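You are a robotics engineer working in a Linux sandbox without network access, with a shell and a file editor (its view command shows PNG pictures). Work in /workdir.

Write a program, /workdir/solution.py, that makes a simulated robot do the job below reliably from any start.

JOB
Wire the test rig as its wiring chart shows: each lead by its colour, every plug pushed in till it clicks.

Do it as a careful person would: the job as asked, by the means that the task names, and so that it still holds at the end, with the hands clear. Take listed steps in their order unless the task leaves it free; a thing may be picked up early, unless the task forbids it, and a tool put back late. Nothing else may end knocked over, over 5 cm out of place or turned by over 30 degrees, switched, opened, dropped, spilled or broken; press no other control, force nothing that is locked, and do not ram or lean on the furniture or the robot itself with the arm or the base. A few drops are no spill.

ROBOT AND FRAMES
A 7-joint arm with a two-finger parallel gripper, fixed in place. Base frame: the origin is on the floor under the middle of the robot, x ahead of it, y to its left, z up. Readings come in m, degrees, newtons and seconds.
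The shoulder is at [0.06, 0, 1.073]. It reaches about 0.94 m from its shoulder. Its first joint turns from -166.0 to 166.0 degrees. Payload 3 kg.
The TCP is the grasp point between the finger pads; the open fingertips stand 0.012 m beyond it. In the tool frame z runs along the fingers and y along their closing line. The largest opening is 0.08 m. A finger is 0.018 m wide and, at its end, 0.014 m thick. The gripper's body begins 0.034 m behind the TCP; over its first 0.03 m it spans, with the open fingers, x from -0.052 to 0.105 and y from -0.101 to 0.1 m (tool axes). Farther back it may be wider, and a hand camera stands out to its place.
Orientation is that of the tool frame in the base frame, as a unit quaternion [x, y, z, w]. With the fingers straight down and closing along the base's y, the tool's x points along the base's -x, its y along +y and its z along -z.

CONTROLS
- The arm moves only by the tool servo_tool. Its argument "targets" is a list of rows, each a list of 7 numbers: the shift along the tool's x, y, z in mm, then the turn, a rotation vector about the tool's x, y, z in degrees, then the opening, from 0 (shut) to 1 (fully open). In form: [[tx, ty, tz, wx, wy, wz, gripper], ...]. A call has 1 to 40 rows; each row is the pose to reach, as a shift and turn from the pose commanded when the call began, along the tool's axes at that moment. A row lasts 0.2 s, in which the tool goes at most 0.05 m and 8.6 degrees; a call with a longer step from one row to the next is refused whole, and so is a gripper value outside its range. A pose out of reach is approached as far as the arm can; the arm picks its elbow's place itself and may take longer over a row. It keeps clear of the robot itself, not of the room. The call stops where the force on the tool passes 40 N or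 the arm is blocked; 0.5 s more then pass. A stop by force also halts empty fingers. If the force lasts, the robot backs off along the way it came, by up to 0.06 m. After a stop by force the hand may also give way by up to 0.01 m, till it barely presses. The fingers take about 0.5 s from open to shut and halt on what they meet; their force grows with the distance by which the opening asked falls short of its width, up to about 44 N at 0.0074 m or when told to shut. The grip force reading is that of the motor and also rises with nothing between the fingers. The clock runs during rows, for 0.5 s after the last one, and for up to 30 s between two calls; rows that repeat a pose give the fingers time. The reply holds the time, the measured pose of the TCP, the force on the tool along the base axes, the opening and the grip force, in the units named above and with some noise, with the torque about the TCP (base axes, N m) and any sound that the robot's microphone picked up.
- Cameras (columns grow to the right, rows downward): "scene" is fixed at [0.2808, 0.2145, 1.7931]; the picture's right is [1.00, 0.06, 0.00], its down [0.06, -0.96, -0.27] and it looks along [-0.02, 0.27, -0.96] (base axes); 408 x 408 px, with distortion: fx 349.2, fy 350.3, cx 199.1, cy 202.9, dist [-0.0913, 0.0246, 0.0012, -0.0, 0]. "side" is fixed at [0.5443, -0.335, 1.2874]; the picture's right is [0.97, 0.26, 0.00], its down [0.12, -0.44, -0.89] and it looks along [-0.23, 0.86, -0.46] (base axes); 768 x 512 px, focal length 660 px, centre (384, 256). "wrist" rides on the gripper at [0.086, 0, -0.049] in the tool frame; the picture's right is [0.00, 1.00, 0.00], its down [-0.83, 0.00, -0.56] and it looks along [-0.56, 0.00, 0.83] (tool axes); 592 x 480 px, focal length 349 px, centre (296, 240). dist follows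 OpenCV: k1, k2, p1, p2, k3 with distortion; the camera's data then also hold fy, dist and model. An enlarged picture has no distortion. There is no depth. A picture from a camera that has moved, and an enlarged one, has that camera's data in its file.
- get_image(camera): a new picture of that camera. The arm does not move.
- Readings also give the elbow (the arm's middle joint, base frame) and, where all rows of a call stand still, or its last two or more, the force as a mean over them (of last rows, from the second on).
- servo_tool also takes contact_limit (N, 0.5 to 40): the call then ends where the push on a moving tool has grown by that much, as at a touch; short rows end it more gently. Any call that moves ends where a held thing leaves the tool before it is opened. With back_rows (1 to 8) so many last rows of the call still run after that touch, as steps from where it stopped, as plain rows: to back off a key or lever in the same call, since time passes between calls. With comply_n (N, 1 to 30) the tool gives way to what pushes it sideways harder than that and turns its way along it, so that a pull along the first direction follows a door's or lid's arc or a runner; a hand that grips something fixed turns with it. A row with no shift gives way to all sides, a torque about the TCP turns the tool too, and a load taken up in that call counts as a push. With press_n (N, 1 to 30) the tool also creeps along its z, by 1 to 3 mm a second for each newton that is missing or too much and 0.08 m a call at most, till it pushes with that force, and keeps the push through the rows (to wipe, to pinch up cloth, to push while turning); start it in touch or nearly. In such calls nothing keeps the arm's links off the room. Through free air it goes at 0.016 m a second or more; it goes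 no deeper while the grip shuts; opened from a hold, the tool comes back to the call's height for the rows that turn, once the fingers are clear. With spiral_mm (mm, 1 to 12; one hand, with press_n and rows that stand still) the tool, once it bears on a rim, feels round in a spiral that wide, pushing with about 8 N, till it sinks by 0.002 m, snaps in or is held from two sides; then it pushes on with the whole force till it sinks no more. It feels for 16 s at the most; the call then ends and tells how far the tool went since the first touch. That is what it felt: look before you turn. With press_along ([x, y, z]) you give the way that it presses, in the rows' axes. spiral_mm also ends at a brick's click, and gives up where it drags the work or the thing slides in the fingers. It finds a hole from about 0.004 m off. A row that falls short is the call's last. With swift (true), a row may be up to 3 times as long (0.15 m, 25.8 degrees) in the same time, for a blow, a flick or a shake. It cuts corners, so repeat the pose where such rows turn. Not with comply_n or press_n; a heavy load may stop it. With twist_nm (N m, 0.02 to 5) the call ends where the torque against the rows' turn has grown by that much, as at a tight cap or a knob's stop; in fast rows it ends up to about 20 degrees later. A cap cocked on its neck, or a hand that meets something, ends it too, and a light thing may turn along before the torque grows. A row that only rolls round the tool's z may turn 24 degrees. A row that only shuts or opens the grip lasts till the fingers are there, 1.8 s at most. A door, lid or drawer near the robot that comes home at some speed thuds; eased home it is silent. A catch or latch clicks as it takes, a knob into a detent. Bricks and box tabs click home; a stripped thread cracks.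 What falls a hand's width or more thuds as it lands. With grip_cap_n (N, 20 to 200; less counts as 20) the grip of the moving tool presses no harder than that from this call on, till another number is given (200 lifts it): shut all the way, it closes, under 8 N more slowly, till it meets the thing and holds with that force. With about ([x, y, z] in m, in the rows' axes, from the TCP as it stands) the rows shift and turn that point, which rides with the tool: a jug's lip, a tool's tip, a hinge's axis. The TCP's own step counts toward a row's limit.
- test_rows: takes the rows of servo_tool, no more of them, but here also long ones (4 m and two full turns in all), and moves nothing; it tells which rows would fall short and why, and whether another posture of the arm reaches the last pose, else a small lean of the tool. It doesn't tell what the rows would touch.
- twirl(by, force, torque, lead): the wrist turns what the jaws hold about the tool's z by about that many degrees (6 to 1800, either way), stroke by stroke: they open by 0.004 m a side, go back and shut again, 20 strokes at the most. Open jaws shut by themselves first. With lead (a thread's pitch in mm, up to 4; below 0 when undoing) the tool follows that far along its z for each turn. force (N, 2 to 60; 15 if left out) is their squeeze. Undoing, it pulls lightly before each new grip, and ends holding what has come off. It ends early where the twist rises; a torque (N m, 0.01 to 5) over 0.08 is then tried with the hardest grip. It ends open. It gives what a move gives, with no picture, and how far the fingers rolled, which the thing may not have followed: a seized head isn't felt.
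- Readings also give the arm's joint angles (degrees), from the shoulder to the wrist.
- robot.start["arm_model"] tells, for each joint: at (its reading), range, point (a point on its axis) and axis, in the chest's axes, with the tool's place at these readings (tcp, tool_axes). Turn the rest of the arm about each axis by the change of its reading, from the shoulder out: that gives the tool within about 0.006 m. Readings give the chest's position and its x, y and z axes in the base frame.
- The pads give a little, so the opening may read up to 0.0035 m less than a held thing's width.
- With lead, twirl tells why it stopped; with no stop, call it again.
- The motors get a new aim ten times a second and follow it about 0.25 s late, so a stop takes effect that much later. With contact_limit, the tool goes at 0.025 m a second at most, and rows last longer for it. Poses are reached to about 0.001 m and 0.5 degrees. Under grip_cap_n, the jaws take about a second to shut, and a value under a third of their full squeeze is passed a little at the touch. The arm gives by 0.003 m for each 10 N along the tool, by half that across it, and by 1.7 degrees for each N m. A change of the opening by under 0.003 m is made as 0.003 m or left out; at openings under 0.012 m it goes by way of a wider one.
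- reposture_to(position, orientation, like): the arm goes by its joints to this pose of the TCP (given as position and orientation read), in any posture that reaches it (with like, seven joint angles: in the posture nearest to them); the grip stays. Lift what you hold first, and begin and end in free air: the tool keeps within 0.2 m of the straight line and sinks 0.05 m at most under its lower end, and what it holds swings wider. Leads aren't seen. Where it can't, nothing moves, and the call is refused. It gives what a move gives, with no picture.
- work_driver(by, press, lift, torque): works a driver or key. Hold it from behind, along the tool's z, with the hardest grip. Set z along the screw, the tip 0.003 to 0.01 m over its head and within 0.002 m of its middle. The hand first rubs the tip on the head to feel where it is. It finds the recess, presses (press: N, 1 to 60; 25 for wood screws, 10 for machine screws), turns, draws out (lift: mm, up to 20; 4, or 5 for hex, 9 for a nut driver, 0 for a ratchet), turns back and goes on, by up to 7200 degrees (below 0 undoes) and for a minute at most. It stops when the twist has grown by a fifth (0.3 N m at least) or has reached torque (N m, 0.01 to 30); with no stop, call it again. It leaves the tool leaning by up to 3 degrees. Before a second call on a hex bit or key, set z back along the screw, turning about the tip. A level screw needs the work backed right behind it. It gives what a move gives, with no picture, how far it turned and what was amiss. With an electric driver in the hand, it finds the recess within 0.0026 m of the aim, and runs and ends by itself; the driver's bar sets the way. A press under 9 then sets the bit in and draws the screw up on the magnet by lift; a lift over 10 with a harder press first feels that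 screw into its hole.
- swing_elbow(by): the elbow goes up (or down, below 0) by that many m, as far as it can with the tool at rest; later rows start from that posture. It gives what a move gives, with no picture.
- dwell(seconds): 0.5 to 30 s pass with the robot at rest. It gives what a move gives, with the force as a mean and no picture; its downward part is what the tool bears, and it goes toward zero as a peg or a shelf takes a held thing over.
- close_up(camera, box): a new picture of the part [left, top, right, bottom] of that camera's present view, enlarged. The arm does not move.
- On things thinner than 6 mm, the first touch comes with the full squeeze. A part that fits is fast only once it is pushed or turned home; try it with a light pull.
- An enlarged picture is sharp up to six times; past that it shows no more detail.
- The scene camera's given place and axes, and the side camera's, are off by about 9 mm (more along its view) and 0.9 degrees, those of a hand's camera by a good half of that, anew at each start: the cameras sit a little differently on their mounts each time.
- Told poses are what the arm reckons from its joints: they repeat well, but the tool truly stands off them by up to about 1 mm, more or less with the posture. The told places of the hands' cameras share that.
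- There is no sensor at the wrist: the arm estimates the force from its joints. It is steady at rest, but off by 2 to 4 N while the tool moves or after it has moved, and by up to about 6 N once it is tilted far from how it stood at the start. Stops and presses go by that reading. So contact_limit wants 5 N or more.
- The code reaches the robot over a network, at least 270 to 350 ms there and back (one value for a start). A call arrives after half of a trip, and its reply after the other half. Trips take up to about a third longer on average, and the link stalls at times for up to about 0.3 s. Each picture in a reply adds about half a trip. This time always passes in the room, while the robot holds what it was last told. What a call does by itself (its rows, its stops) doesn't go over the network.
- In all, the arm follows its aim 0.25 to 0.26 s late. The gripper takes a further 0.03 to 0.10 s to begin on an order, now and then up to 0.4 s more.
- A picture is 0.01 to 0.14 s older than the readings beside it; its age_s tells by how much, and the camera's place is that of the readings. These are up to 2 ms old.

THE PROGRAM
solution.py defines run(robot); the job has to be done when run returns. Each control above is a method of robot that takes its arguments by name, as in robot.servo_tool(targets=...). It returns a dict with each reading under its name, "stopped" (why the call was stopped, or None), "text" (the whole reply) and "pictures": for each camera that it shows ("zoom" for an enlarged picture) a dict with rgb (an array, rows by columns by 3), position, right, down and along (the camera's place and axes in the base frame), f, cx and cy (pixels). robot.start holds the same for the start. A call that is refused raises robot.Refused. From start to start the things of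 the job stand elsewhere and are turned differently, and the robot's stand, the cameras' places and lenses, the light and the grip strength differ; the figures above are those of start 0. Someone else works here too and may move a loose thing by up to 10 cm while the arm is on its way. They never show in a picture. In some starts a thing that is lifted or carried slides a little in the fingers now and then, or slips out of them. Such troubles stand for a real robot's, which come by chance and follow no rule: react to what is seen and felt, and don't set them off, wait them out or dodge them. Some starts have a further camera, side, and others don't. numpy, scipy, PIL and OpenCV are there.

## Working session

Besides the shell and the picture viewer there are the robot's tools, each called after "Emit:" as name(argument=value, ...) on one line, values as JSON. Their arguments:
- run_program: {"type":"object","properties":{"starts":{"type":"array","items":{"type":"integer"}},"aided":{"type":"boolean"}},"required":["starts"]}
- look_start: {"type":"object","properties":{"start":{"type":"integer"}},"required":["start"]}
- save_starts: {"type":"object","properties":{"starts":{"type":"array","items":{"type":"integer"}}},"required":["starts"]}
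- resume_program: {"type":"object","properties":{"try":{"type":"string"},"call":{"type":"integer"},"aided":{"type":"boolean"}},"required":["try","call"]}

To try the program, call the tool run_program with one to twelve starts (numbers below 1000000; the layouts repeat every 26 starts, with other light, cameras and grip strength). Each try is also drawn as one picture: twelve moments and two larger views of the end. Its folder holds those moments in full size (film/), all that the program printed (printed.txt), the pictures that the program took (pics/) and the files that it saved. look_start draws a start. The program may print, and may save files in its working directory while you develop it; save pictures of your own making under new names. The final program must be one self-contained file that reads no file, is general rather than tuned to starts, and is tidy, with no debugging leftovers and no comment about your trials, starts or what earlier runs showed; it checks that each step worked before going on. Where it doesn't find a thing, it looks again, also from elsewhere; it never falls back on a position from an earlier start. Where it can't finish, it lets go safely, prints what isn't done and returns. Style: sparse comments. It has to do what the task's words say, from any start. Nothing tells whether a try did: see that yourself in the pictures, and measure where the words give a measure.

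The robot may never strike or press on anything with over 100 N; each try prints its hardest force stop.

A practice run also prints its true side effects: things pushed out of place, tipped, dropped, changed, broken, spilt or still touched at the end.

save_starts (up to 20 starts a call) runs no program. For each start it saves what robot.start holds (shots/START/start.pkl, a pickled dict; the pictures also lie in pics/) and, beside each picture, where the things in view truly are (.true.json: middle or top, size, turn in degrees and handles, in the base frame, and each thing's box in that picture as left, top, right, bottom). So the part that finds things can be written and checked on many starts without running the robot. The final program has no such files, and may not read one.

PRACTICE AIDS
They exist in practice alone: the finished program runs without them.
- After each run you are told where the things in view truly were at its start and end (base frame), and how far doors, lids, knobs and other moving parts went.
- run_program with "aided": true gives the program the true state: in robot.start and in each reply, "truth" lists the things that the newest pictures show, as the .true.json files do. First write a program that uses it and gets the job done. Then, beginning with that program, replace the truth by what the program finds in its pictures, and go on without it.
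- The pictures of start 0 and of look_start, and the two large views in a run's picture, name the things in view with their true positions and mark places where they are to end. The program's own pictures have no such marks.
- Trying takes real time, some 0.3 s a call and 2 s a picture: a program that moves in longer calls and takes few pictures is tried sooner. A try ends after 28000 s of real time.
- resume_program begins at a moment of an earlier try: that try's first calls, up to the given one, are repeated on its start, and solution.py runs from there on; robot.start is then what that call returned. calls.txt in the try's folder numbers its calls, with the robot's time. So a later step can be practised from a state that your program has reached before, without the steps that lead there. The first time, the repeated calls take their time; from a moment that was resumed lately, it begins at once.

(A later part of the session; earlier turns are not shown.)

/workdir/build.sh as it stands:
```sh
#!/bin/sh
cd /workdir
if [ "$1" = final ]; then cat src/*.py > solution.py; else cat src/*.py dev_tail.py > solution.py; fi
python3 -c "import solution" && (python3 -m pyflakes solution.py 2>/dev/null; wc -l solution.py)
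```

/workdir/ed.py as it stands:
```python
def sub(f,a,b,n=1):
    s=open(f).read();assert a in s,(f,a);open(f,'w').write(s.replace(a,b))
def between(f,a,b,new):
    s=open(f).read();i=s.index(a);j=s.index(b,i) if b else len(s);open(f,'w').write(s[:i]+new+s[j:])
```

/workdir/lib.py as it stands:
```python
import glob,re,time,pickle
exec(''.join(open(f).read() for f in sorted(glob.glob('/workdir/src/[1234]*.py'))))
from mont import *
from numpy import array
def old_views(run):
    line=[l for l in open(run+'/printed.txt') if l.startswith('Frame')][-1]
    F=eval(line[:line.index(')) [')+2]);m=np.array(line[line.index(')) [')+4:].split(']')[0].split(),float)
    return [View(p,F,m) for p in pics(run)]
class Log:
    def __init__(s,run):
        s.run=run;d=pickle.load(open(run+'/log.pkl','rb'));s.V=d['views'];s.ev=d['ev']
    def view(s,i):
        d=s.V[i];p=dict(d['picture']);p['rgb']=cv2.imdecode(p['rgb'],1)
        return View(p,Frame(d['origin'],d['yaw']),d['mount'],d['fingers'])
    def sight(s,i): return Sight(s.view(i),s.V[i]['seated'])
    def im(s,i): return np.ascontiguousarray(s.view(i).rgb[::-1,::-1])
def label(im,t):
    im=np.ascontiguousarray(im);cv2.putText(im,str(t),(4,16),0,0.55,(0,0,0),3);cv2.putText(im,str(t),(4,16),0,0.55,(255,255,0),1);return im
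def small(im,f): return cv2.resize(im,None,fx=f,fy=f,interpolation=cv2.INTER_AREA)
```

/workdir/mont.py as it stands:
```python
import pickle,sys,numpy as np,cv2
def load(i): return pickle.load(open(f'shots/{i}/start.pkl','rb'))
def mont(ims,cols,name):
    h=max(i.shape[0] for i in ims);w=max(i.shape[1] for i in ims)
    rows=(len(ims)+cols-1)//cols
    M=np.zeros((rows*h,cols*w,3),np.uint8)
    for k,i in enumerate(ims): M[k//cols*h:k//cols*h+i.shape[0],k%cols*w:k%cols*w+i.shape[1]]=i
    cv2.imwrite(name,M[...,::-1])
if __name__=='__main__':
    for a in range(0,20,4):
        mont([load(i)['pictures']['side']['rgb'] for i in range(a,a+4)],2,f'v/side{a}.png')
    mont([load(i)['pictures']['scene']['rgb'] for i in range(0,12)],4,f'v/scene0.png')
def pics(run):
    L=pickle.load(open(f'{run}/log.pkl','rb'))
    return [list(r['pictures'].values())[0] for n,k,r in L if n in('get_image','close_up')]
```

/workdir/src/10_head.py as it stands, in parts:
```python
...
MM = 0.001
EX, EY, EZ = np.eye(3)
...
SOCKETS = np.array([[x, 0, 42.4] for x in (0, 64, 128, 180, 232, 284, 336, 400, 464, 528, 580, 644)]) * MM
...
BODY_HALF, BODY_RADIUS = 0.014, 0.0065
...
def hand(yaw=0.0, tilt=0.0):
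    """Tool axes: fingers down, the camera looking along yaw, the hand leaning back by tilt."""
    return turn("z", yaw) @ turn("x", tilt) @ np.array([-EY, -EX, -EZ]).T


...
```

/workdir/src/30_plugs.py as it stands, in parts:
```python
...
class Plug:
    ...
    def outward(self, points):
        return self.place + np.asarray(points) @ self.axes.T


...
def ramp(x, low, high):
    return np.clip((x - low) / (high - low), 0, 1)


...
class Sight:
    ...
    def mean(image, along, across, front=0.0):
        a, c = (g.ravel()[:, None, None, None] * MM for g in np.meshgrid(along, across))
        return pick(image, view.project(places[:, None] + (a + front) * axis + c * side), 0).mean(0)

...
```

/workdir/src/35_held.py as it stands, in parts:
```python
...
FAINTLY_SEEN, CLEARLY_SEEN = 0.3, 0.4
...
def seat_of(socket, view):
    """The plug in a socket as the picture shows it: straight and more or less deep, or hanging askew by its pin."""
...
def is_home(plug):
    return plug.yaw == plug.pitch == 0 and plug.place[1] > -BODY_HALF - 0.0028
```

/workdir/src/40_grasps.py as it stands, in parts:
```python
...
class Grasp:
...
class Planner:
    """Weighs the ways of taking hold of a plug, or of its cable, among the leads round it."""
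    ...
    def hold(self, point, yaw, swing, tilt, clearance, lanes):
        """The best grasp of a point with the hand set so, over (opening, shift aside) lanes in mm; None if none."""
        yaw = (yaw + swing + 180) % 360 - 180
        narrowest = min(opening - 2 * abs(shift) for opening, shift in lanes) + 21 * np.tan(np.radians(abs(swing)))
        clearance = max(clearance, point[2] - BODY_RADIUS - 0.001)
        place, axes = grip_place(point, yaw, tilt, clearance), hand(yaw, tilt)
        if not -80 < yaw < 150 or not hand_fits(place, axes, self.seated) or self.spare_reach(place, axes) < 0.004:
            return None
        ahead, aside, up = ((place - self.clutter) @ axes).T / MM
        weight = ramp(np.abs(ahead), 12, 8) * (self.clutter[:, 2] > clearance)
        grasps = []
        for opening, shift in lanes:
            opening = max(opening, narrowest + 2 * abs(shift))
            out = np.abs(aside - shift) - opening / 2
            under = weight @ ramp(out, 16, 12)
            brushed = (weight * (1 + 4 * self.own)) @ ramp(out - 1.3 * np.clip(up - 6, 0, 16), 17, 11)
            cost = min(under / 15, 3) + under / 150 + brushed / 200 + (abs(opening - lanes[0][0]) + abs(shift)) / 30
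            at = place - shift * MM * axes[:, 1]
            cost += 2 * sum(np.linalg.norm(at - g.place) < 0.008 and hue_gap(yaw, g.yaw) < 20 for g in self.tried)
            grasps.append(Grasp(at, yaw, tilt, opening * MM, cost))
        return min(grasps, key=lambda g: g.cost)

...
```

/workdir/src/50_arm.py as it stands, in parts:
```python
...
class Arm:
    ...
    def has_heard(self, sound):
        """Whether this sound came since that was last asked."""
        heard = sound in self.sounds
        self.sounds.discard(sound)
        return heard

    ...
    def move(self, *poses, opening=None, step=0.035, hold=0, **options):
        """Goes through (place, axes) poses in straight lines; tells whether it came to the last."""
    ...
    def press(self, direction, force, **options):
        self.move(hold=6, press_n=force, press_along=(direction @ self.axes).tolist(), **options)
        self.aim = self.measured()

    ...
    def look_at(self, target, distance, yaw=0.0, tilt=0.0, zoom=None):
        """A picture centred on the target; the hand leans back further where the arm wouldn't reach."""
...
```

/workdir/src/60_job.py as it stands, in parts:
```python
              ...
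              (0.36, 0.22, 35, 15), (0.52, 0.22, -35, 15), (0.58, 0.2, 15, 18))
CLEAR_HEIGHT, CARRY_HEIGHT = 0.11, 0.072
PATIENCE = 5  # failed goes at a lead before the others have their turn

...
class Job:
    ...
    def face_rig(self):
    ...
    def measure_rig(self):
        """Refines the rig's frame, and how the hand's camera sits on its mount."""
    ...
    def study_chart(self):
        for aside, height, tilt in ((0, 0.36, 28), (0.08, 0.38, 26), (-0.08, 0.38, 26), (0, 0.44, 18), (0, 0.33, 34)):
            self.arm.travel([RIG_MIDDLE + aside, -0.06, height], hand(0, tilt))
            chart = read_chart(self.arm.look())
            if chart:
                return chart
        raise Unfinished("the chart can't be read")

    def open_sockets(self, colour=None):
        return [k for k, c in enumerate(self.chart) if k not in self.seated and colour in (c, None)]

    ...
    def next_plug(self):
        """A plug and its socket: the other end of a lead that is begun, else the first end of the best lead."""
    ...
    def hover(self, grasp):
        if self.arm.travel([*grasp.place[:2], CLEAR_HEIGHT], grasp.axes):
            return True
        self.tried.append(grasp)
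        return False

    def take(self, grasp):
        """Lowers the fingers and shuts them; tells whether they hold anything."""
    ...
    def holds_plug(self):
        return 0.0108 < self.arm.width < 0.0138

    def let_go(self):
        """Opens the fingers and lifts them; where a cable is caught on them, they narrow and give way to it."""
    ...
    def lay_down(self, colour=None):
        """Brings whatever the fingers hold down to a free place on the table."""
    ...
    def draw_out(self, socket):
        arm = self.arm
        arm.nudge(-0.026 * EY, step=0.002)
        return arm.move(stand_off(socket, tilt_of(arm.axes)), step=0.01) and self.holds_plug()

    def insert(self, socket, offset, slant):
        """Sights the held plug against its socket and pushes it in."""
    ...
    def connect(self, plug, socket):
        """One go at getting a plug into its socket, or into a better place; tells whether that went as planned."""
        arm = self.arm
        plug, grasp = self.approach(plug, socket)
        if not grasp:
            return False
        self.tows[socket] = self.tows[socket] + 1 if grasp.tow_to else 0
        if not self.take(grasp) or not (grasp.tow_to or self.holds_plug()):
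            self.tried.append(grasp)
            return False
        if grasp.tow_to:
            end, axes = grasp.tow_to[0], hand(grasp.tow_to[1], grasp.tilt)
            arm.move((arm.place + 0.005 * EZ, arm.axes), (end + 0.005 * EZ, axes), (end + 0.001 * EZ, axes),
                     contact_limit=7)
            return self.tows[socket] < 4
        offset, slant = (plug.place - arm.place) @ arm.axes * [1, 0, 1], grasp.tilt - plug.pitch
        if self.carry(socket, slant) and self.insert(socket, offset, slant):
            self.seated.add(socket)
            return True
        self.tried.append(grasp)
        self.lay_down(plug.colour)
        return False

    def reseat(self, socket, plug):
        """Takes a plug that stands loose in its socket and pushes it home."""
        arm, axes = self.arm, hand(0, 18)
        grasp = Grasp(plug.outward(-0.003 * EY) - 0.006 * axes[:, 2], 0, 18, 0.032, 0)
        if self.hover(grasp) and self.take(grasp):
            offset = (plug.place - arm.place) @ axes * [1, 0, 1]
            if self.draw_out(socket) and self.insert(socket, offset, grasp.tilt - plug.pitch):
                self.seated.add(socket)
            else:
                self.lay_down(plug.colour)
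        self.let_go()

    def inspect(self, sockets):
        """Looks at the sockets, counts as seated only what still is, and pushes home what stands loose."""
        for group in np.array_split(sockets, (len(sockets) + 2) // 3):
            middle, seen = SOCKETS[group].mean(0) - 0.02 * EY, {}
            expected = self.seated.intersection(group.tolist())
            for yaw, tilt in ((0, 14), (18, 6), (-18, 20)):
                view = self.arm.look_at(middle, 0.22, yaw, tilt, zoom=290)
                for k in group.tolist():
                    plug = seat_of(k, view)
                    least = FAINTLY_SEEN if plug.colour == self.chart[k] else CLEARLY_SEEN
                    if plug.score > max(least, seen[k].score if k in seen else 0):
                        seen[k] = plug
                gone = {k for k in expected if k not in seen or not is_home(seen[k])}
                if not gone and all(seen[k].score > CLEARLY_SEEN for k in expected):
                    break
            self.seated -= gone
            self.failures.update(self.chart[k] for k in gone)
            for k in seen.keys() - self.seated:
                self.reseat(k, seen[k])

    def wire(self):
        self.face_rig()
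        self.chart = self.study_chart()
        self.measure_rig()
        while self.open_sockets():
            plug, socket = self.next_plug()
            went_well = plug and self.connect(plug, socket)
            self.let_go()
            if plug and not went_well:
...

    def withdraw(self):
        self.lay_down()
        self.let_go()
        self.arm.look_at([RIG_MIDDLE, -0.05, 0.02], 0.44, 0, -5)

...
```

```bash
cd /workdir && ls runs | tail -40 | tr '\n' ' '; echo; cat t12.py; cat ends.py; for r in 022_start229 022_start231; do echo $r; grep -n "plan (\|connect (\|take (" runs/$r/trace.txt | sed 's/, / /g' | cut -c1-260 | grep -n "TOW\|False" | head -30; done
```

```text
017_start119 017_start126 017_start128 018_start117 019_start208 019_start209 019_start210 019_start211 019_start212 019_start213 019_start214 019_start215 019_start221 019_start223 020_start214 020_start216 020_start217 020_start218 020_start219 020_start220 020_start222 020_start224 020_start225 020_start226 021_start218 022_start227 022_start228 022_start229 022_start230 022_start231 022_start232 022_start233 022_start235 022_start236 022_start238 022_start244 022_start247 023_start218 024_start218 025_start218 
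import sys,glob,pickle,numpy as np
for pre in sys.argv[1:]:
  for d in sorted(glob.glob(f'runs/{pre}_*')):
    try: ev=pickle.load(open(d+'/log.pkl','rb'))['ev']
    except Exception: continue
    goes=[];last=None
    for name,n,a,r in ev:
        if name=='plan': last=(a[1][1],a[2],r and r[1])
        if name=='connect':
            goes.append((n,a[2],last,r));last=None
    for i,(n,k,l,r) in enumerate(goes):
        if l and l[2] and (l[2]['tow_to'] or l[2]['cost']>0.9 or not r):
            p,_,g=l
            s=f"{d[5:]} @{n} k{k} plug {(p['place']*1000).round().astype(int).tolist()} y{p['yaw']:.0f} cost {g['cost']:.1f} ok {int(r)}"
            if g['tow_to']:
                s+=f" TOW off {np.linalg.norm(g['place'][:2]-p['place'][:2])*1000:.0f} by {((g['tow_to'][0]-g['place'])[:2]*1000).round().astype(int).tolist()}"
                nx=[x for x in goes[i+1:] if x[1]==k and x[2]]
                if nx:
                    q,_,h=nx[0][2]
                    s+=f" => {(q['place']*1000).round().astype(int).tolist()} y{q['yaw']:.0f} "+(f"{'TOW' if h['tow_to'] else 'dir'} {h['cost']:.1f}" if h else 'none')
            print(s.replace(', ',' '))
        elif not r: print(d[5:],'@',n,'k',k,'no grasp')
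from lib import *
import sys
R=sorted(glob.glob(f'runs/{sys.argv[1]}_*'))
mont([label(Log(r).im(-1)[130:400],r[5:]) for r in R],3 if len(R)>4 else 2,'v/a.png')
for r in R:
    L=Log(r)
    S=[e[3][1] for e in L.ev if e[0]=='seat_of']
    print(r[5:],''.join(s['colour'][0] for s in S),'y',[round(float(s['place'][1]*1000+14),1) for s in S],'min s',round(min(s['score'] for s in S),2) if S else None)
    H=[e[3][1]['score'] for e in L.ev if e[0]=='fit_held'];A=[e[3] for e in L.ev if e[0] in ('aim_ring','ring_shift')]
    print('   held',len(H),np.round(sorted(H)[:3],2),'ring',np.round(sorted(a[1] for a in A)[:3],2),(np.array([a[0] for a in A]).mean(0)*1000).round(1),(np.array([a[0] for a in A]).std(0)*1000).round(1))
022_start229
14:110:[118-118] plan ( <white [214.5 -74.5 7.3] yaw 50.9 pitch -2.0 s 0.96> 4 (v31 v32 v33)) -> <G [248.9 -103.4 12.9] yaw 45 tilt 4 open 16 TOW ([213.8 -149.9 13.6] -6.202) cost 0.31>
15:118:[118-124] take ( <G [248.9 -103.4 12.9] yaw 45 tilt 4 open 16 TOW ([213.8 -149.9 13.6] -6.202) cost 0.31>) -> True
29:215:[212-212] plan ( <green [411.7 -152.3 7.7] yaw -52.5 pitch -2.4 s 0.95> 8 (v54 v55)) -> <G [376.2 -180.3 12.9] yaw -49 tilt 4 open 16 TOW ([412.3 -240.3 13.6] 3.981) cost 0.38>
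30:218:[214-214] plan ( <green [411.9 -152.2 7.8] yaw -52.5 pitch -1.1 s 0.93> 8 (v54 v55 v56)) -> <G [371.3 -185.2 12.9] yaw -46 tilt 4 open 16 TOW ([413.4 -247.3 13.6] 6.537) cost 0.58>
31:226:[214-220] take ( <G [371.3 -185.2 12.9] yaw -46 tilt 4 open 16 TOW ([413.4 -247.3 13.6] 6.537) cost 0.58>) -> True
33:234:[233-233] plan ( <yellow [83.8 -60.8 8.1] yaw -28.5 pitch 3.5 s 0.81> 3 (v60 v61)) -> <G [36.0 -154.9 12.9] yaw 137 tilt 4 open 16 TOW ([72.8 -222.3 13.6] 150) cost 1.59>
34:237:[235-235] plan ( <yellow [83.8 -60.8 8.1] yaw -28.6 pitch 3.7 s 0.58> 3 (v60 v61 v62)) -> <G [42.2 -149.0 13.9] yaw 146 tilt 12 open 16 TOW ([77.8 -210.7 14.6] 150) cost 2.36>
35:245:[235-241] take ( <G [42.2 -149.0 13.9] yaw 146 tilt 12 open 16 TOW ([77.8 -210.7 14.6] 150) cost 2.36>) -> True
37:253:[252-252] plan ( <yellow [89.0 -114.7 9.7] yaw -7.7 pitch 9.4 s 0.87> 3 (v65 v66)) -> <G [85.0 -161.8 14.7] yaw 18 tilt 20 open 16 TOW ([181.4 -122.2 15.4] 26) cost 6.74>
38:256:[254-254] plan ( <yellow [89.1 -114.6 9.3] yaw -7.6 pitch 9.0 s 0.84> 3 (v65 v66 v67)) -> <G [80.9 -224.2 14.7] yaw -10 tilt 20 open 16 TOW ([95.4 -169.8 15.4] -2.742) cost 3.01>
39:265:[255-261] take ( <G [80.9 -224.2 14.7] yaw -10 tilt 20 open 16 TOW ([95.4 -169.8 15.4] -2.742) cost 3.01>) -> True
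45:302:[295-295] plan ( <yellow [242.4 -71.1 11.9] yaw -76.5 pitch -20.7 s 0.85> 1 (v75 v76)) -> <G [146.5 -89.7 46.2] yaw -54 tilt 12 open 16 TOW ([223.2 -247.6 14.6] 22.62) cost 3.80>
46:305:[297-297] plan ( <yellow [242.4 -71.0 11.9] yaw -76.3 pitch -21.1 s 0.86> 1 (v75 v76 v77)) -> <G [213.2 -79.1 28.7] yaw -36 tilt 12 open 26 TOW ([228.3 -180.2 14.6] 40.69) cost 3.03>
47:313:[297-303] take ( <G [213.2 -79.1 28.7] yaw -36 tilt 12 open 26 TOW ([228.3 -180.2 14.6] 40.69) cost 3.03>) -> True
49:321:[312-312] plan ( <yellow [252.1 -158.0 11.2] yaw -110.7 pitch -22.9 s 1.00> 1 (v79 v80)) -> <G [252.4 -158.1 16.3] yaw 69 tilt 4 open 28 TOW ([222.2 -194.7 13.6] 150) cost 0.50>
50:324:[314-314] plan ( <yellow [251.9 -157.9 11.4] yaw -110.8 pitch -23.0 s 0.99> 1 (v79 v80 v81)) -> <G [252.2 -158.1 16.5] yaw 69 tilt 4 open 28 TOW ([222.0 -194.7 13.6] 150) cost 0.47>
51:332:[314-320] take ( <G [252.2 -158.1 16.5] yaw 69 tilt 4 open 28 TOW ([222.0 -194.7 13.6] 150) cost 0.47>) -> True
57:370:[357-357] plan ( <green [392.2 -130.1 7.9] yaw -75.4 pitch -2.8 s 0.73> 5 (v90 v91)) -> <G [361.9 -138.5 13.7] yaw -54 tilt 4 open 16 TOW ([452.7 -226.5 13.6] 21.64) cost 2.61>
58:373:[359-359] plan ( <green [392.2 -130.2 8.2] yaw -75.9 pitch -2.2 s 0.72> 5 (v90 v91 v92)) -> <G [361.8 -138.5 13.2] yaw -53 tilt 4 open 16 TOW ([392.8 -211.5 13.6] 22.55) cost 4.64>
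59:381:[359-365] take ( <G [361.8 -138.5 13.2] yaw -53 tilt 4 open 16 TOW ([392.8 -211.5 13.6] 22.55) cost 4.64>) -> True
61:389:[378-378] plan ( <green [390.5 -125.0 7.7] yaw -60.0 pitch -1.6 s 0.73> 5 (v96 v97)) -> <G [357.6 -145.0 12.9] yaw -59 tilt 4 open 16 TOW ([406.4 -233.5 13.6] 1.183) cost 0.79>
62:392:[380-380] plan ( <green [390.5 -125.0 8.0] yaw -59.8 pitch -0.8 s 0.71> 5 (v96 v97 v98)) -> <G [357.6 -144.8 12.9] yaw -59 tilt 4 open 16 TOW ([406.1 -233.4 13.6] 1.029) cost 1.77>
63:400:[380-386] take ( <G [357.6 -144.8 12.9] yaw -59 tilt 4 open 16 TOW ([406.1 -233.4 13.6] 1.029) cost 1.77>) -> True
65:408:[399-399] plan ( <green [395.2 -125.3 8.5] yaw -60.7 pitch -2.9 s 0.71> 5 (v102 v103)) -> <G [355.8 -148.1 14.1] yaw -62 tilt 4 open 16 TOW ([395.7 -225.5 13.6] -1.776) cost 0.48>
66:411:[401-401] plan ( <green [395.2 -125.2 8.3] yaw -60.8 pitch -2.3 s 0.68> 5 (v102 v103 v104)) -> <G [349.6 -149.0 14.1] yaw -72 tilt 4 open 16 TOW ([393.7 -246.4 13.6] -10.81) cost 1.09>
67:419:[401-407] take ( <G [349.6 -149.0 14.1] yaw -72 tilt 4 open 16 TOW ([393.7 -246.4 13.6] -10.81) cost 1.09>) -> True
69:427:[420-420] plan ( <green [396.5 -128.1 8.2] yaw -60.4 pitch -6.9 s 0.75> 5 (v108 v109)) -> <G [350.7 -152.0 14.3] yaw -68 tilt 4 open 16 TOW ([394.7 -231.6 13.6] -8.032) cost 0.51>
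70:430:[422-422] plan ( <green [396.6 -128.1 8.5] yaw -61.0 pitch -5.0 s 0.76> 5 (v108 v109 v110)) -> <G [338.8 -152.8 14.3] yaw 95 tilt 4 open 16 TOW ([383.5 -241.4 13.6] 150) cost 1.86>
71:439:[423-429] take ( <G [338.8 -152.8 14.3] yaw 95 tilt 4 open 16 TOW ([383.5 -241.4 13.6] 150) cost 1.86>) -> True
72:441:[416-430] connect ( <green [397.2 -128.5 6.5] yaw -60.0 pitch 0.0 s 0.85> 5) -> False
022_start231
13:106:[109-109] plan ( <green [366.7 -89.4 7.5] yaw 29.1 pitch 0.5 s 0.96> 5 (v28 v29)) -> <G [393.1 -143.8 12.9] yaw 18 tilt 4 open 16 TOW ([363.2 -240.4 13.6] -10.77) cost 0.79>
14:109:[111-111] plan ( <green [366.7 -89.3 7.6] yaw 29.1 pitch 0.4 s 0.90> 5 (v28 v29 v30)) -> <G [392.8 -143.0 12.9] yaw 19 tilt 4 open 16 TOW ([363.4 -239.6 13.6] -10.4) cost 0.76>
15:117:[111-117] take ( <G [392.8 -143.0 12.9] yaw 19 tilt 4 open 16 TOW ([363.4 -239.6 13.6] -10.4) cost 0.76>) -> True
25:187:[178-178] plan ( <orange [490.6 -41.4 6.9] yaw -20.1 pitch -1.2 s 0.97> 6 (v43 v44)) -> <G [452.9 -140.4 12.9] yaw -14 tilt 4 open 16 TOW ([489.2 -211.0 13.6] 5.92) cost 1.51>
26:190:[180-180] plan ( <orange [490.5 -41.3 7.2] yaw -19.9 pitch -0.9 s 0.96> 6 (v43 v44 v45)) -> <G [449.4 -140.5 12.9] yaw -11 tilt 4 open 16 TOW ([485.6 -212.2 13.6] 8.561) cost 1.58>
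27:198:[180-186] take ( <G [449.4 -140.5 12.9] yaw -11 tilt 4 open 16 TOW ([485.6 -212.2 13.6] 8.561) cost 1.58>) -> True
37:265:[244-244] plan ( <red [546.7 -63.6 10.8] yaw -39.0 pitch -20.6 s 1.00> 10 (v58 v59)) -> <G [513.2 -102.4 26.8] yaw -46 tilt 4 open 16 TOW ([575.1 -246.2 13.6] -6.842) cost 3.43>
38:268:[246-246] plan ( <red [546.7 -63.6 10.8] yaw -39.6 pitch -19.8 s 0.94> 10 (v58 v59 v60)) -> <G [513.7 -102.3 26.9] yaw -24 tilt 4 open 16 TOW ([575.9 -110.8 13.6] 15.5) cost 4.65>
39:276:[246-252] take ( <G [513.7 -102.3 26.9] yaw -24 tilt 4 open 16 TOW ([575.9 -110.8 13.6] 15.5) cost 4.65>) -> True
41:284:[261-261] plan ( <red [541.2 -50.4 11.5] yaw -12.3 pitch -23.0 s 0.80> 10 (v62 v63)) -> <G [527.4 -106.4 30.6] yaw -16 tilt 4 open 16 TOW ([584.6 -117.6 13.6] -3.506) cost 2.06>
42:287:[263-263] plan ( <red [541.3 -50.2 11.6] yaw -12.1 pitch -23.6 s 0.79> 10 (v62 v63 v64)) -> <G [527.3 -106.3 30.3] yaw -16 tilt 4 open 16 TOW ([584.4 -117.7 13.6] -3.683) cost 4.41>
43:295:[263-269] take ( <G [527.3 -106.3 30.3] yaw -16 tilt 4 open 16 TOW ([584.4 -117.7 13.6] -3.683) cost 4.41>) -> True
45:304:[279-279] plan ( <red [555.1 -53.7 11.5] yaw -30.5 pitch -22.6 s 1.00> 10 (v66 v67)) -> <G [528.5 -105.4 30.4] yaw -22 tilt 4 open 16 TOW ([588.4 -118.1 13.6] 8.574) cost 1.92>
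46:307:[281-281] plan ( <red [555.0 -53.6 11.6] yaw -30.3 pitch -22.6 s 0.99> 10 (v66 v67 v68)) -> <G [528.9 -104.9 30.3] yaw -21 tilt 4 open 16 TOW ([588.4 -117.5 13.6] 9.695) cost 2.55>
47:315:[281-287] take ( <G [528.9 -104.9 30.3] yaw -21 tilt 4 open 16 TOW ([588.4 -117.5 13.6] 9.695) cost 2.55>) -> True
49:323:[296-296] plan ( <red [558.0 -52.9 10.9] yaw -32.2 pitch -21.0 s 1.00> 10 (v70 v71)) -> <G [530.0 -104.1 29.0] yaw -23 tilt 4 open 16 TOW ([591.6 -118.2 13.6] 8.951) cost 1.32>
50:326:[298-298] plan ( <red [557.9 -52.7 10.9] yaw -31.6 pitch -21.1 s 0.98> 10 (v70 v71 v72)) -> <G [530.4 -102.8 28.3] yaw -23 tilt 4 open 16 TOW ([590.7 -117.0 13.6] 9.046) cost 1.96>
51:334:[298-304] take ( <G [530.4 -102.8 28.3] yaw -23 tilt 4 open 16 TOW ([590.7 -117.0 13.6] 9.046) cost 1.96>) -> True
52:336:[292-305] connect ( <red [557.9 -50.0 6.5] yaw -42.0 pitch 0.0 s 1.00> 10) -> False
54:347:[317-317] plan ( <red [557.5 -51.9 11.8] yaw -31.2 pitch -23.2 s 0.95> 10 (v75 v76 v77)) -> <G [518.8 -142.3 15.6] yaw 25 tilt 4 open 16 TOW ([601.2 -157.4 13.6] 55.74) cost 1.55>
55:356:[318-324] take ( <G [518.8 -142.3 15.6] yaw 25 tilt 4 open 16 TOW ([601.2 -157.4 13.6] 55.74) cost 1.55>) -> True
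56:358:[311-325] connect ( <red [557.9 -48.5 6.5] yaw -42.0 pitch 0.0 s 1.00> 10) -> False
57:366:[335-335] plan ( <red [519.3 -98.5 8.9] yaw 48.8 pitch -6.9 s 0.89> 10 (v80 v81)) -> <G [542.9 -119.0 18.0] yaw 49 tilt 4 open 16 TOW ([534.3 -196.3 13.6] 0.2935) cost 0.48>
58:369:[337-337] plan ( <red [519.2 -98.5 8.8] yaw 48.9 pitch -7.3 s 0.87> 10 (v80 v81 v82)) -> <G [542.9 -119.0 18.0] yaw 49 tilt 4 open 16 TOW ([564.3 -181.3 13.6] 0.2931) cost 0.54>
59:377:[337-343] take ( <G [542.9 -119.0 18.0] yaw 49 tilt 4 open 16 TOW ([564.3 -181.3 13.6] 0.2931) cost 0.54>) -> True
60:379:[331-344] connect ( <red [517.3 -97.2 6.5] yaw 54.0 pitch 0.0 s 0.89> 10) -> False
74:494:[439-439] plan ( <blue [-11.3 -89.6 6.2] yaw -39.4 pitch -0.5 s 0.97> 2 (v101 v102 v103)) -> <G [-39.0 -125.1 12.9] yaw -33 tilt 4 open 16 TOW ([4.9 -150.0 13.6] 6.419) cost 0.35>
75:502:[439-445] take ( <G [-39.0 -125.1 12.9] yaw -33 tilt 4 open 16 TOW ([4.9 -150.0 13.6] 6.419) cost 0.35>) -> True
81:541:[479-479] plan ( <blue [-36.6 -63.4 6.3] yaw 45.6 pitch -1.8 s 0.91> 0 (v110 v111)) -> <G [2.4 -107.3 12.9] yaw 33 tilt 4 open 16 TOW ([-40.7 -148.5 13.6] -12.49) cost 0.37>
82:544:[481-481] plan ( <blue [-36.4 -63.4 6.8] yaw 45.2 pitch -0.7 s 0.91> 0 (v110 v111 v112)) -> <G [2.8 -107.2 12.9] yaw 34 tilt 4 open 16 TOW ([-39.9 -148.6 13.6] -11.42) cost 0.37>
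```

```bash
cd /workdir && cp -r src src_bak1 && python3 - <<'E'
from ed import *
f='src/60_job.py'
sub(f,'''            arm.move((arm.place + 0.005 * EZ, arm.axes), (end + 0.005 * EZ, axes), (end + 0.001 * EZ, axes),
                     contact_limit=7)
            return''','''            if not arm.move((arm.place + 0.005 * EZ, arm.axes), (end + 0.005 * EZ, axes), (end + 0.001 * EZ, axes),
                            contact_limit=7):
                self.tried.append(grasp)
            return''')
between(f,'    def reseat(self','    def withdraw(self','''    def reseat(self, socket, plug):
        """Takes a plug that stands in its socket and pushes it to its stop; a loose one is set in anew."""
        arm, axes = self.arm, hand(0, 18)
        grasp = Grasp(plug.outward(-0.003 * EY) - 0.006 * axes[:, 2], 0, 18, 0.032, 0)
        if self.hover(grasp) and self.take(grasp):
            offset = (plug.place - arm.place) @ axes * [1, 0, 1]
            if socket in self.seated:
                if self.holds_plug():
                    arm.press(EY, 26)
            elif self.draw_out(socket) and self.insert(socket, offset, grasp.tilt - plug.pitch):
                self.seated.add(socket)
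            else:
                self.lay_down(plug.colour)
        self.let_go()

    def inspect(self, sockets, press_all=False):
        """Looks at the sockets, counts as seated only what still is, and pushes home what stands loose."""
        for group in np.array_split(sockets, (len(sockets) + 2) // 3):
            middle, seen = SOCKETS[group].mean(0) - 0.02 * EY, {}
            expected = self.seated.intersection(group.tolist())
            for yaw, tilt in ((0, 14), (18, 6), (-18, 20)):
                view = self.arm.look_at(middle, 0.22, yaw, tilt, zoom=290)
                for k in group.tolist():
                    plug = seat_of(k, view)
                    least = FAINTLY_SEEN if plug.colour == self.chart[k] else CLEARLY_SEEN
                    if plug.score > max(least, seen[k].score if k in seen else 0):
                        seen[k] = plug
                gone = {k for k in expected if k not in seen or not is_home(seen[k])}
                if not gone and all(seen[k].score > CLEARLY_SEEN for k in expected):
                    break
            self.seated -= gone
            self.failures.update(self.chart[k] for k in gone)
            for k, plug in seen.items():
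                if press_all or k not in self.seated:
                    self.reseat(k, plug)

    def fill_sockets(self):
        while self.open_sockets():
            plug, socket = self.next_plug()
            went_well = plug and self.connect(plug, socket)
            self.let_go()
            if plug and not went_well:
                self.failures.update([plug.colour, socket])
                self.inspect([socket])
            if self.arm.has_heard("pop") or not plug:
                self.inspect(ALL_SOCKETS)

    def wire(self):
        self.face_rig()
        self.chart = self.study_chart()
        self.measure_rig()
        while self.open_sockets():
            self.fill_sockets()
            self.inspect(ALL_SOCKETS, press_all=True)  # a tug on a lead can ease its plug out without a sound
            self.inspect(ALL_SOCKETS)

''')
sub(f,'CLEAR_HEIGHT, CARRY_HEIGHT = 0.11, 0.072\n','ALL_SOCKETS = range(len(SOCKETS))\nCLEAR_HEIGHT, CARRY_HEIGHT = 0.11, 0.072\n')
E
./build.sh
cat > t17.py <<'E'
from lib import *
import sys
for run in sys.argv[1:]:
    L=Log(run); tr=open(run+'/trace.txt').read().split('\n')
    last=None
    for name,n,a,r in L.ev:
        if name=='plan': last=(a,r,n)
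        if name=='take' and last and last[1] and last[1][1]['tow_to'] and r:
            a_,g,n_=last;last=None
            plug=Plug(**a_[1][1]);g=Grasp(**g[1])
            if np.linalg.norm((g.place-plug.place)[:2])<0.018: continue
            S=[L.sight(v[1]) for v in a_[3]]
            P=Planner(plug,S,set(),None,[])
            ahead,aside,up=((g.place-P.clutter)@g.axes).T/MM
            w=ramp(np.abs(ahead),12,8)
            out=np.abs(aside)-g.opening*500
            line=[l for l in tr if re.match(r'\s+\d+ t\d+ connect',l) and int(l.split()[0])>n][0]
            print(run[9:],n,'cost %.1f'%g.cost,'pinched %.0f'%((w*~P.own)@(out<0)),'own %.0f'%((w*P.own)@(out<0)),'w',line.split(' w ')[1][:30])
E
timeout 550 python3 t17.py runs/022_* runs/020_* runs/019_*
```

```text
1458 solution.py
start227 163 cost 0.4 pinched 0 own 0 w 5.4  
start227 206 cost 1.4 pinched 0 own 0 w 2.0  
start227 249 cost 0.6 pinched 0 own 0 w 2.0  
start228 62 cost 1.0 pinched 0 own 0 w 3.2  
start228 226 cost 0.6 pinched 0 own 0 w 2.9  
start229 118 cost 0.3 pinched 0 own 0 w 2.3  
start229 214 cost 0.6 pinched 0 own 0 w 2.3  
start229 235 cost 2.4 pinched 1 own 0 w 2.8  
start229 255 cost 3.0 pinched 0 own 1 w 2.5  
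start229 297 cost 3.0 pinched 0 own 0 w 2.3  stopped in row 13: the fo
start229 359 cost 4.6 pinched 39 own 0 w 3.2  stopped in row 5: the for
start229 380 cost 1.8 pinched 16 own 0 w 3.0  stopped in row 3: the for
start229 401 cost 1.1 pinched 7 own 0 w 3.5  stopped in row 3: the for
start229 423 cost 1.9 pinched 15 own 0 w 3.5  stopped in row 3: the for
start229 562 cost 1.5 pinched 0 own 0 w 2.5  
start229 579 cost 0.9 pinched 0 own 0 w 2.5  
start230 111 cost 0.8 pinched 0 own 0 w 2.3  
start230 229 cost 0.7 pinched 0 own 0 w 2.6  
start230 343 cost 0.3 pinched 0 own 0 w 2.3  
start231 111 cost 0.8 pinched 0 own 0 w 2.8  
start231 180 cost 1.6 pinched 2 own 0 w 3.0  
start231 246 cost 4.6 pinched 52 own 0 w 3.2  stopped in row 5: the for
start231 263 cost 4.4 pinched 63 own 0 w 3.2  stopped in row 2: the for
start231 281 cost 2.6 pinched 31 own 0 w 3.5  stopped in row 3: the for
start231 298 cost 2.0 pinched 18 own 0 w 3.2  stopped in row 3: the for
start231 318 cost 1.5 pinched 0 own 0 w 3.0  
start231 337 cost 0.5 pinched 0 own 0 w 3.9  
start231 439 cost 0.3 pinched 0 own 0 w 2.5  
start231 481 cost 0.4 pinched 0 own 0 w 2.5  
start232 139 cost 0.6 pinched 0 own 0 w 2.4  
start232 183 cost 0.7 pinched 0 own 0 w 2.8  
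start232 250 cost 0.4 pinched 0 own 0 w 5.9  
start233 161 cost 0.5 pinched 0 own 0 w 4.3  
start233 229 cost 1.2 pinched 0 own 0 w 2.9  
start233 343 cost 0.4 pinched 0 own 0 w 6.0  
start235 113 cost 0.5 pinched 0 own 0 w 3.8  
start235 180 cost 0.7 pinched 0 own 0 w 4.1  
start235 296 cost 0.8 pinched 0 own 0 w 2.4  stopped in row 8: the for
start236 138 cost 1.0 pinched 0 own 0 w 2.8  stopped in row 5: the for
start236 181 cost 0.9 pinched 0 own 0 w 3.1  
start236 242 cost 0.7 pinched 0 own 0 w 2.5  
start236 382 cost 0.6 pinched 0 own 0 w 2.8  
start238 113 cost 1.1 pinched 0 own 0 w 4.3  
start244 139 cost 0.4 pinched 0 own 0 w 4.1  
start244 183 cost 0.5 pinched 0 own 0 w 4.3  
start244 252 cost 1.0 pinched 0 own 0 w 2.9  
start244 367 cost 1.9 pinched 0 own 0 w 3.1  
start247 147 cost 3.4 pinched 2 own 0 w 3.2  
start247 236 cost 1.0 pinched 0 own 0 w 5.6  
start247 347 cost 1.1 pinched 0 own 0 w 3.2  
start214 88 cost 0.3 pinched 0 own 0 w 2.7  
start214 184 cost 1.1 pinched 0 own 0 w 2.7  
start214 347 cost 1.9 pinched 0 own 0 w 3.1  
start214 372 cost 1.0 pinched 0 own 0 w 2.7  stopped in row 10: the fo
start214 389 cost 0.6 pinched 0 own 0 w 2.7  
start216 264 cost 0.9 pinched 0 own 0 w 2.6  
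start216 330 cost 0.5 pinched 0 own 0 w 4.3  
start217 113 cost 0.6 pinched 0 own 0 w 2.3  
start217 230 cost 1.0 pinched 0 own 0 w 2.1  
start217 319 cost 0.4 pinched 0 own 0 w 5.7  
start217 376 cost 0.9 pinched 0 own 1 w 2.1  stopped in row 6: the for
start218 111 cost 1.0 pinched 0 own 0 w 2.8  
start218 193 cost 1.7 pinched 0 own 0 w 2.6  stopped in row 5: the for
start218 261 cost 0.5 pinched 0 own 0 w 2.6  stopped in row 9: the for
start218 376 cost 2.5 pinched 0 own 0 w 2.8  
start219 113 cost 0.5 pinched 0 own 0 w 4.2  
start219 206 cost 0.5 pinched 0 own 0 w 3.0  
start219 249 cost 1.9 pinched 0 own 0 w 3.2  stopped in row 5: the for
start220 114 cost 1.0 pinched 0 own 0 w 2.5  
start220 237 cost 0.4 pinched 0 own 0 w 5.0  
start222 113 cost 0.8 pinched 0 own 0 w 2.7  
start222 278 cost 0.2 pinched 0 own 0 w 5.9  
start222 319 cost 0.9 pinched 0 own 0 w 2.7  
start222 359 cost 0.5 pinched 0 own 0 w 2.7  
start224 111 cost 1.1 pinched 0 own 0 w 3.0  
start224 226 cost 1.7 pinched 0 own 0 w 3.2  
start225 210 cost 1.1 pinched 0 own 0 w 2.7  
start226 38 cost 0.3 pinched 0 own 0 w 2.2  
start226 132 cost 1.0 pinched 0 own 0 w 1.9  
start226 149 cost 0.4 pinched 0 own 0 w 5.8  
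start208 159 cost 1.4 pinched 0 own 0 w 2.2  
start208 176 cost 0.9 pinched 0 own 0 w 2.0  
start208 311 cost 0.4 pinched 0 own 0 w 2.2  
start209 63 cost 0.3 pinched 0 own 0 w 5.8  
start209 158 cost 0.5 pinched 0 own 0 w 4.2  
start209 177 cost 0.6 pinched 0 own 0 w 2.9  
start209 268 cost 0.8 pinched 0 own 0 w 2.6  
start209 378 cost 0.4 pinched 0 own 0 w 2.6  
start210 134 cost 1.0 pinched 0 own 0 w 2.6  
start210 176 cost 0.9 pinched 0 own 0 w 2.4  
start210 236 cost 0.5 pinched 0 own 0 w 3.8  
start210 369 cost 0.6 pinched 0 own 0 w 2.2  
start211 61 cost 1.2 pinched 0 own 0 w 2.2  
start212 130 cost 0.3 pinched 0 own 0 w 5.9  
start212 246 cost 3.2 pinched 0 own 0 w 2.7  
start213 156 cost 0.6 pinched 0 own 0 w 2.4  
start215 157 cost 0.4 pinched 0 own 0 w 5.8  
start215 295 cost 0.4 pinched 0 own 0 w 2.9  
start221 135 cost 2.8 pinched 0 own 0 w 3.0  stopped in row 6: the for
start221 229 cost 1.5 pinched 0 own 0 w 2.7  
start221 246 cost 0.6 pinched 0 own 0 w 2.7  stopped in row 10: the fo
start221 352 cost 0.5 pinched 0 own 0 w 2.7  
start223 136 cost 0.3 pinched 0 own 0 w 2.5  
start223 334 cost 1.4 pinched 0 own 0 w 2.5  
start223 351 cost 0.8 pinched 0 own 0 w 2.5  stopped in row 10: the fo
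```

```bash
cd /workdir && python3 - <<'E'
from ed import *
f='src/40_grasps.py'
sub(f,'''        grasps = []
        for opening, shift in lanes:''','''        on_cable, grasps = np.linalg.norm(point - self.plug.place) > BODY_HALF, []
        for opening, shift in lanes:''')
sub(f,'''            at = place - shift''','''            cost += on_cable * min((weight * ~self.own) @ (out < 0) / 2, 5)
            at = place - shift''')
E
./build.sh; awk 'length>120' src/*.py
```

```text
1459 solution.py
```

Emit:
run_program(starts=[281,283,273,271,255,257])

```text
start 281: the program ran to its end; ended at 1533 s after 757 calls; force stops 1, the hardest at 53 N; side effects: none; picture: runs/026_start281/film.png
truly, at the start (base frame, m): blue lead middle [0.464, 0.508, 0.744]; blue plug middle [0.547, 0.567, 0.746], turned -70.0 degrees; blue plug middle [0.563, 0.518, 0.747], turned -70.0 degrees; yellow lead middle [0.532, 0.527, 0.75]; yellow plug middle [0.586, 0.469, 0.748], turned 63.0 degrees; yellow plug middle [0.576, 0.432, 0.747], turned 13.0 degrees; white lead middle [0.493, 0.276, 0.744]; white plug middle [0.569, 0.345, 0.746], turned -62.0 degrees; white plug middle [0.593, 0.299, 0.746], turned -62.0 degrees; green lead middle [0.439, 0.249, 0.743]; green plug middle [0.538, 0.228, 0.747], turned -117.0 degrees; green plug middle [0.514, 0.182, 0.746], turned -117.0 degrees; orange lead middle [0.466, 0.077, 0.743]; orange plug middle [0.567, 0.083, 0.746], turned -102.0 degrees; orange plug middle [0.556, 0.032, 0.746], turned -102.0 degrees; red lead middle [0.483, -0.135, 0.743]
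truly, at the end (base frame, m): blue lead middle [0.538, 0.491, 0.767]; blue plug middle [0.631, 0.554, 0.782], turned -90.0 degrees; blue plug middle [0.631, 0.426, 0.782], turned -90.0 degrees; yellow lead middle [0.538, 0.433, 0.764]; yellow plug middle [0.633, 0.374, 0.782], turned 90.0 degrees; yellow plug middle [0.633, 0.49, 0.782], turned 90.0 degrees; white lead middle [0.541, 0.234, 0.762]; white plug middle [0.633, 0.322, 0.782], turned -90.0 degrees; white plug middle [0.633, 0.154, 0.782], turned -90.0 degrees; green lead middle [0.545, 0.18, 0.764]; green plug middle [0.631, 0.27, 0.783], turned -90.0 degrees; green plug middle [0.631, 0.09, 0.782], turned -90.0 degrees; orange lead middle [0.544, 0.121, 0.763]; orange plug middle [0.631, 0.218, 0.782], turned -90.0 degrees; orange plug middle [0.631, 0.026, 0.782], turned -90.0 degrees; red lead middle [0.536, -0.058, 0.764]
seated 12 tows {} fails y3@255 g5@398 g5@417 g5@437 g5@456 cpu 134 real 1617

start 283: the program ran to its end; ended at 1178 s after 582 calls; force stops 0; side effects: none; picture: runs/026_start283/film.png
truly, at the start (base frame, m): blue lead middle [-0.036, 0.738, 0.743]; blue plug middle [0.058, 0.773, 0.746], turned -84.0 degrees; blue plug middle [0.064, 0.722, 0.746], turned -84.0 degrees; yellow lead middle [0.098, 0.519, 0.743]; yellow plug middle [0.146, 0.61, 0.746], turned -42.0 degrees; yellow plug middle [0.185, 0.575, 0.746], turned -42.0 degrees; white lead middle [0.199, 0.404, 0.743]; white plug middle [0.23, 0.503, 0.746], turned -32.0 degrees; white plug middle [0.274, 0.475, 0.746], turned -32.0 degrees; green lead middle [0.331, 0.34, 0.743]; green plug middle [0.331, 0.441, 0.746], turned -16.0 degrees; green plug middle [0.381, 0.427, 0.746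], turned -15.0 degrees; orange lead middle [0.384, 0.298, 0.745]; orange plug middle [0.435, 0.38, 0.747], turned -45.0 degrees; orange plug middle [0.465, 0.359, 0.746], turned -41.0 degrees; red lead middle [0.4, 0.232, 0.744]
truly, at the end (base frame, m): blue lead middle [0.104, 0.656, 0.763]; blue plug middle [0.125, 0.767, 0.782], turned -46.0 degrees; blue plug middle [0.216, 0.677, 0.782], turned -45.0 degrees; yellow lead middle [0.144, 0.615, 0.761]; yellow plug middle [0.172, 0.723, 0.782], turned -45.0 degrees; yellow plug middle [0.254, 0.641, 0.782], turned -45.0 degrees; white lead middle [0.283, 0.483, 0.762]; white plug middle [0.291, 0.604, 0.782], turned -45.0 degrees; white plug middle [0.409, 0.486, 0.782], turned -45.0 degrees; green lead middle [0.328, 0.44, 0.76]; green plug middle [0.326, 0.566, 0.782], turned -45.0 degrees; green plug middle [0.453, 0.439, 0.782], turned -45.0 degrees; orange lead middle [0.367, 0.405, 0.761]; orange plug middle [0.363, 0.529, 0.782], turned -45.0 degrees; orange plug middle [0.498, 0.393, 0.781], turned -45.0 degrees; red lead middle [0.489, 0.272, 0.762]
seated 12 tows {} fails r10@243 r10@258 cpu 79 real 1231

start 273: the program ran to its end; ended at 1415 s after 705 calls; force stops 6, the hardest at 67 N; side effects: none; picture: runs/026_start273/film.png
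truly, at the start (base frame, m): blue lead middle [0.385, 0.468, 0.743]; blue plug middle [0.486, 0.487, 0.746], turned -94.0 degrees; blue plug middle [0.479, 0.433, 0.747], turned -95.0 degrees; yellow lead middle [0.475, 0.425, 0.743]; yellow plug middle [0.576, 0.443, 0.746], turned -95.0 degrees; yellow plug middle [0.572, 0.391, 0.746], turned -95.0 degrees; white lead middle [0.477, 0.279, 0.743]; white plug middle [0.56, 0.34, 0.746], turned -68.0 degrees; white plug middle [0.579, 0.292, 0.746], turned -68.0 degrees; green lead middle [0.491, 0.179, 0.744]; green plug middle [0.581, 0.223, 0.746], turned -78.0 degrees; green plug middle [0.592, 0.172, 0.746], turned -81.0 degrees; orange lead middle [0.497, 0.096, 0.744]; orange plug middle [0.597, 0.095, 0.747], turned -107.0 degrees; orange plug middle [0.585, 0.043, 0.746], turned -105.0 degrees; red lead middle [0.441, -0.06, 0.743]
truly, at the end (base frame, m): blue lead middle [0.537, 0.49, 0.763]; blue plug middle [0.631, 0.554, 0.782], turned -90.0 degrees; blue plug middle [0.631, 0.426, 0.782], turned -90.0 degrees; yellow lead middle [0.537, 0.433, 0.761]; yellow plug middle [0.633, 0.49, 0.782], turned -90.0 degrees; yellow plug middle [0.633, 0.374, 0.782], turned -90.0 degrees; white lead middle [0.541, 0.239, 0.763]; white plug middle [0.633, 0.322, 0.782], turned -90.0 degrees; white plug middle [0.633, 0.154, 0.782], turned -90.0 degrees; green lead middle [0.546, 0.165, 0.761]; green plug middle [0.631, 0.27, 0.782], turned -90.0 degrees; green plug middle [0.631, 0.09, 0.782], turned -90.0 degrees; orange lead middle [0.588, 0.151, 0.774]; orange plug middle [0.631, 0.026, 0.782], turned -90.0 degrees; orange plug middle [0.631, 0.218, 0.782], turned -90.0 degrees; red lead middle [0.549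, -0.012, 0.78]
seated 12 tows {} fails o9@229 o6@277 o6@307 cpu 122 real 1613

start 271: the program ran to its end; ended at 1047 s after 518 calls; force stops 0; side effects: none; picture: runs/026_start271/film.png
truly, at the start (base frame, m): blue lead middle [0.73, 0.066, 0.743]; blue plug middle [0.82, 0.022, 0.746], turned -131.0 degrees; blue plug middle [0.786, -0.018, 0.746], turned -131.0 degrees; yellow lead middle [0.599, -0.021, 0.743]; yellow plug middle [0.688, -0.073, 0.746], turned -135.0 degrees; yellow plug middle [0.652, -0.11, 0.746], turned -135.0 degrees; white lead middle [0.509, -0.143, 0.743]; white plug middle [0.6, -0.191, 0.746], turned -133.0 degrees; white plug middle [0.565, -0.229, 0.746], turned -133.0 degrees; green lead middle [0.449, -0.228, 0.743]; green plug middle [0.536, -0.278, 0.746], turned -135.0 degrees; green plug middle [0.499, -0.315, 0.746], turned -134.0 degrees; orange lead middle [0.379, -0.241, 0.744]; orange plug middle [0.437, -0.324, 0.747], turned -156.0 degrees; orange plug middle [0.392, -0.34, 0.746], turned -159.0 degrees; red lead middle [0.273, -0.379, 0.743]
truly, at the end (base frame, m): blue lead middle [0.726, -0.033, 0.763]; blue plug middle [0.838, -0.054, 0.782], turned -135.0 degrees; blue plug middle [0.747, -0.145, 0.782], turned -135.0 degrees; yellow lead middle [0.685, -0.074, 0.761]; yellow plug middle [0.794, -0.101, 0.782], turned -135.0 degrees; yellow plug middle [0.712, -0.183, 0.782], turned -135.0 degrees; white lead middle [0.55, -0.215, 0.763]; white plug middle [0.675, -0.22, 0.782], turned -135.0 degrees; white plug middle [0.557, -0.339, 0.782], turned -135.0 degrees; green lead middle [0.525, -0.248, 0.764]; green plug middle [0.637, -0.255, 0.782], turned -135.0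 degrees; green plug middle [0.51, -0.382, 0.782], turned -135.0 degrees; orange lead middle [0.47, -0.298, 0.766]; orange plug middle [0.6, -0.292, 0.782], turned -135.0 degrees; orange plug middle [0.464, -0.428, 0.782], turned -135.0 degrees; red lead middle [0.338, -0.42, 0.762]
seated 12 tows {} fails cpu 69 real 1055

start 255: the program ran to its end; ended at 1565 s after 749 calls; force stops 0; side effects: none; picture: runs/026_start255/film.png
truly, at the start (base frame, m): blue lead middle [0.464, 0.508, 0.744]; blue plug middle [0.547, 0.567, 0.746], turned -70.0 degrees; blue plug middle [0.563, 0.518, 0.747], turned -70.0 degrees; yellow lead middle [0.532, 0.527, 0.75]; yellow plug middle [0.586, 0.469, 0.748], turned 63.0 degrees; yellow plug middle [0.576, 0.432, 0.747], turned 13.0 degrees; white lead middle [0.493, 0.276, 0.744]; white plug middle [0.569, 0.345, 0.746], turned -62.0 degrees; white plug middle [0.593, 0.299, 0.746], turned -62.0 degrees; green lead middle [0.439, 0.249, 0.743]; green plug middle [0.538, 0.228, 0.747], turned -117.0 degrees; green plug middle [0.514, 0.182, 0.746], turned -117.0 degrees; orange lead middle [0.466, 0.077, 0.743]; orange plug middle [0.567, 0.083, 0.746], turned -102.0 degrees; orange plug middle [0.556, 0.032, 0.746], turned -102.0 degrees; red lead middle [0.483, -0.135, 0.743]
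truly, at the end (base frame, m): blue lead middle [0.539, 0.485, 0.762]; blue plug middle [0.631, 0.554, 0.782], turned -90.0 degrees; blue plug middle [0.631, 0.426, 0.782], turned -90.0 degrees; yellow lead middle [0.542, 0.444, 0.764]; yellow plug middle [0.633, 0.374, 0.782], turned 90.0 degrees; yellow plug middle [0.633, 0.49, 0.782], turned 90.0 degrees; white lead middle [0.543, 0.226, 0.76]; white plug middle [0.633, 0.322, 0.782], turned -90.0 degrees; white plug middle [0.633, 0.154, 0.782], turned -90.0 degrees; green lead middle [0.548, 0.189, 0.764]; green plug middle [0.631, 0.27, 0.782], turned -90.0 degrees; green plug middle [0.631, 0.09, 0.782], turned -90.0 degrees; orange lead middle [0.545, 0.121, 0.763]; orange plug middle [0.631, 0.218, 0.782], turned -90.0 degrees; orange plug middle [0.631, 0.026, 0.782], turned -90.0 degrees; red lead middle [0.536, -0.058, 0.762]
seated 12 tows {} fails g5@417 b2@551 b2@570 cpu 125 real 1647

start 257: the program ran to its end; ended at 1044 s after 521 calls; force stops 0; side effects: none; picture: runs/026_start257/film.png
truly, at the start (base frame, m): blue lead middle [-0.036, 0.738, 0.743]; blue plug middle [0.058, 0.773, 0.746], turned -84.0 degrees; blue plug middle [0.063, 0.722, 0.746], turned -84.0 degrees; yellow lead middle [0.098, 0.519, 0.743]; yellow plug middle [0.146, 0.61, 0.746], turned -42.0 degrees; yellow plug middle [0.185, 0.575, 0.746], turned -42.0 degrees; white lead middle [0.199, 0.404, 0.743]; white plug middle [0.229, 0.503, 0.746], turned -32.0 degrees; white plug middle [0.274, 0.475, 0.746], turned -32.0 degrees; green lead middle [0.33, 0.34, 0.743]; green plug middle [0.331, 0.441, 0.746], turned -16.0 degrees; green plug middle [0.381, 0.427, 0.746], turned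 -15.0 degrees; orange lead middle [0.384, 0.298, 0.745]; orange plug middle [0.435, 0.38, 0.747], turned -45.0 degrees; orange plug middle [0.465, 0.359, 0.746], turned -41.0 degrees; red lead middle [0.4, 0.232, 0.744]
truly, at the end (base frame, m): blue lead middle [0.104, 0.656, 0.763]; blue plug middle [0.125, 0.767, 0.782], turned -46.0 degrees; blue plug middle [0.215, 0.677, 0.782], turned -46.0 degrees; yellow lead middle [0.144, 0.615, 0.761]; yellow plug middle [0.172, 0.723, 0.782], turned -45.0 degrees; yellow plug middle [0.254, 0.641, 0.782], turned -46.0 degrees; white lead middle [0.285, 0.481, 0.761]; white plug middle [0.291, 0.605, 0.782], turned -45.0 degrees; white plug middle [0.409, 0.486, 0.782], turned -45.0 degrees; green lead middle [0.329, 0.439, 0.764]; green plug middle [0.326, 0.566, 0.782], turned -45.0 degrees; green plug middle [0.453, 0.439, 0.782], turned -45.0 degrees; orange lead middle [0.382, 0.392, 0.768]; orange plug middle [0.363, 0.529, 0.782], turned -45.0 degrees; orange plug middle [0.498, 0.394, 0.782], turned -45.0 degrees; red lead middle [0.477, 0.294, 0.763]
seated 12 tows {} fails cpu 72 real 1095
```

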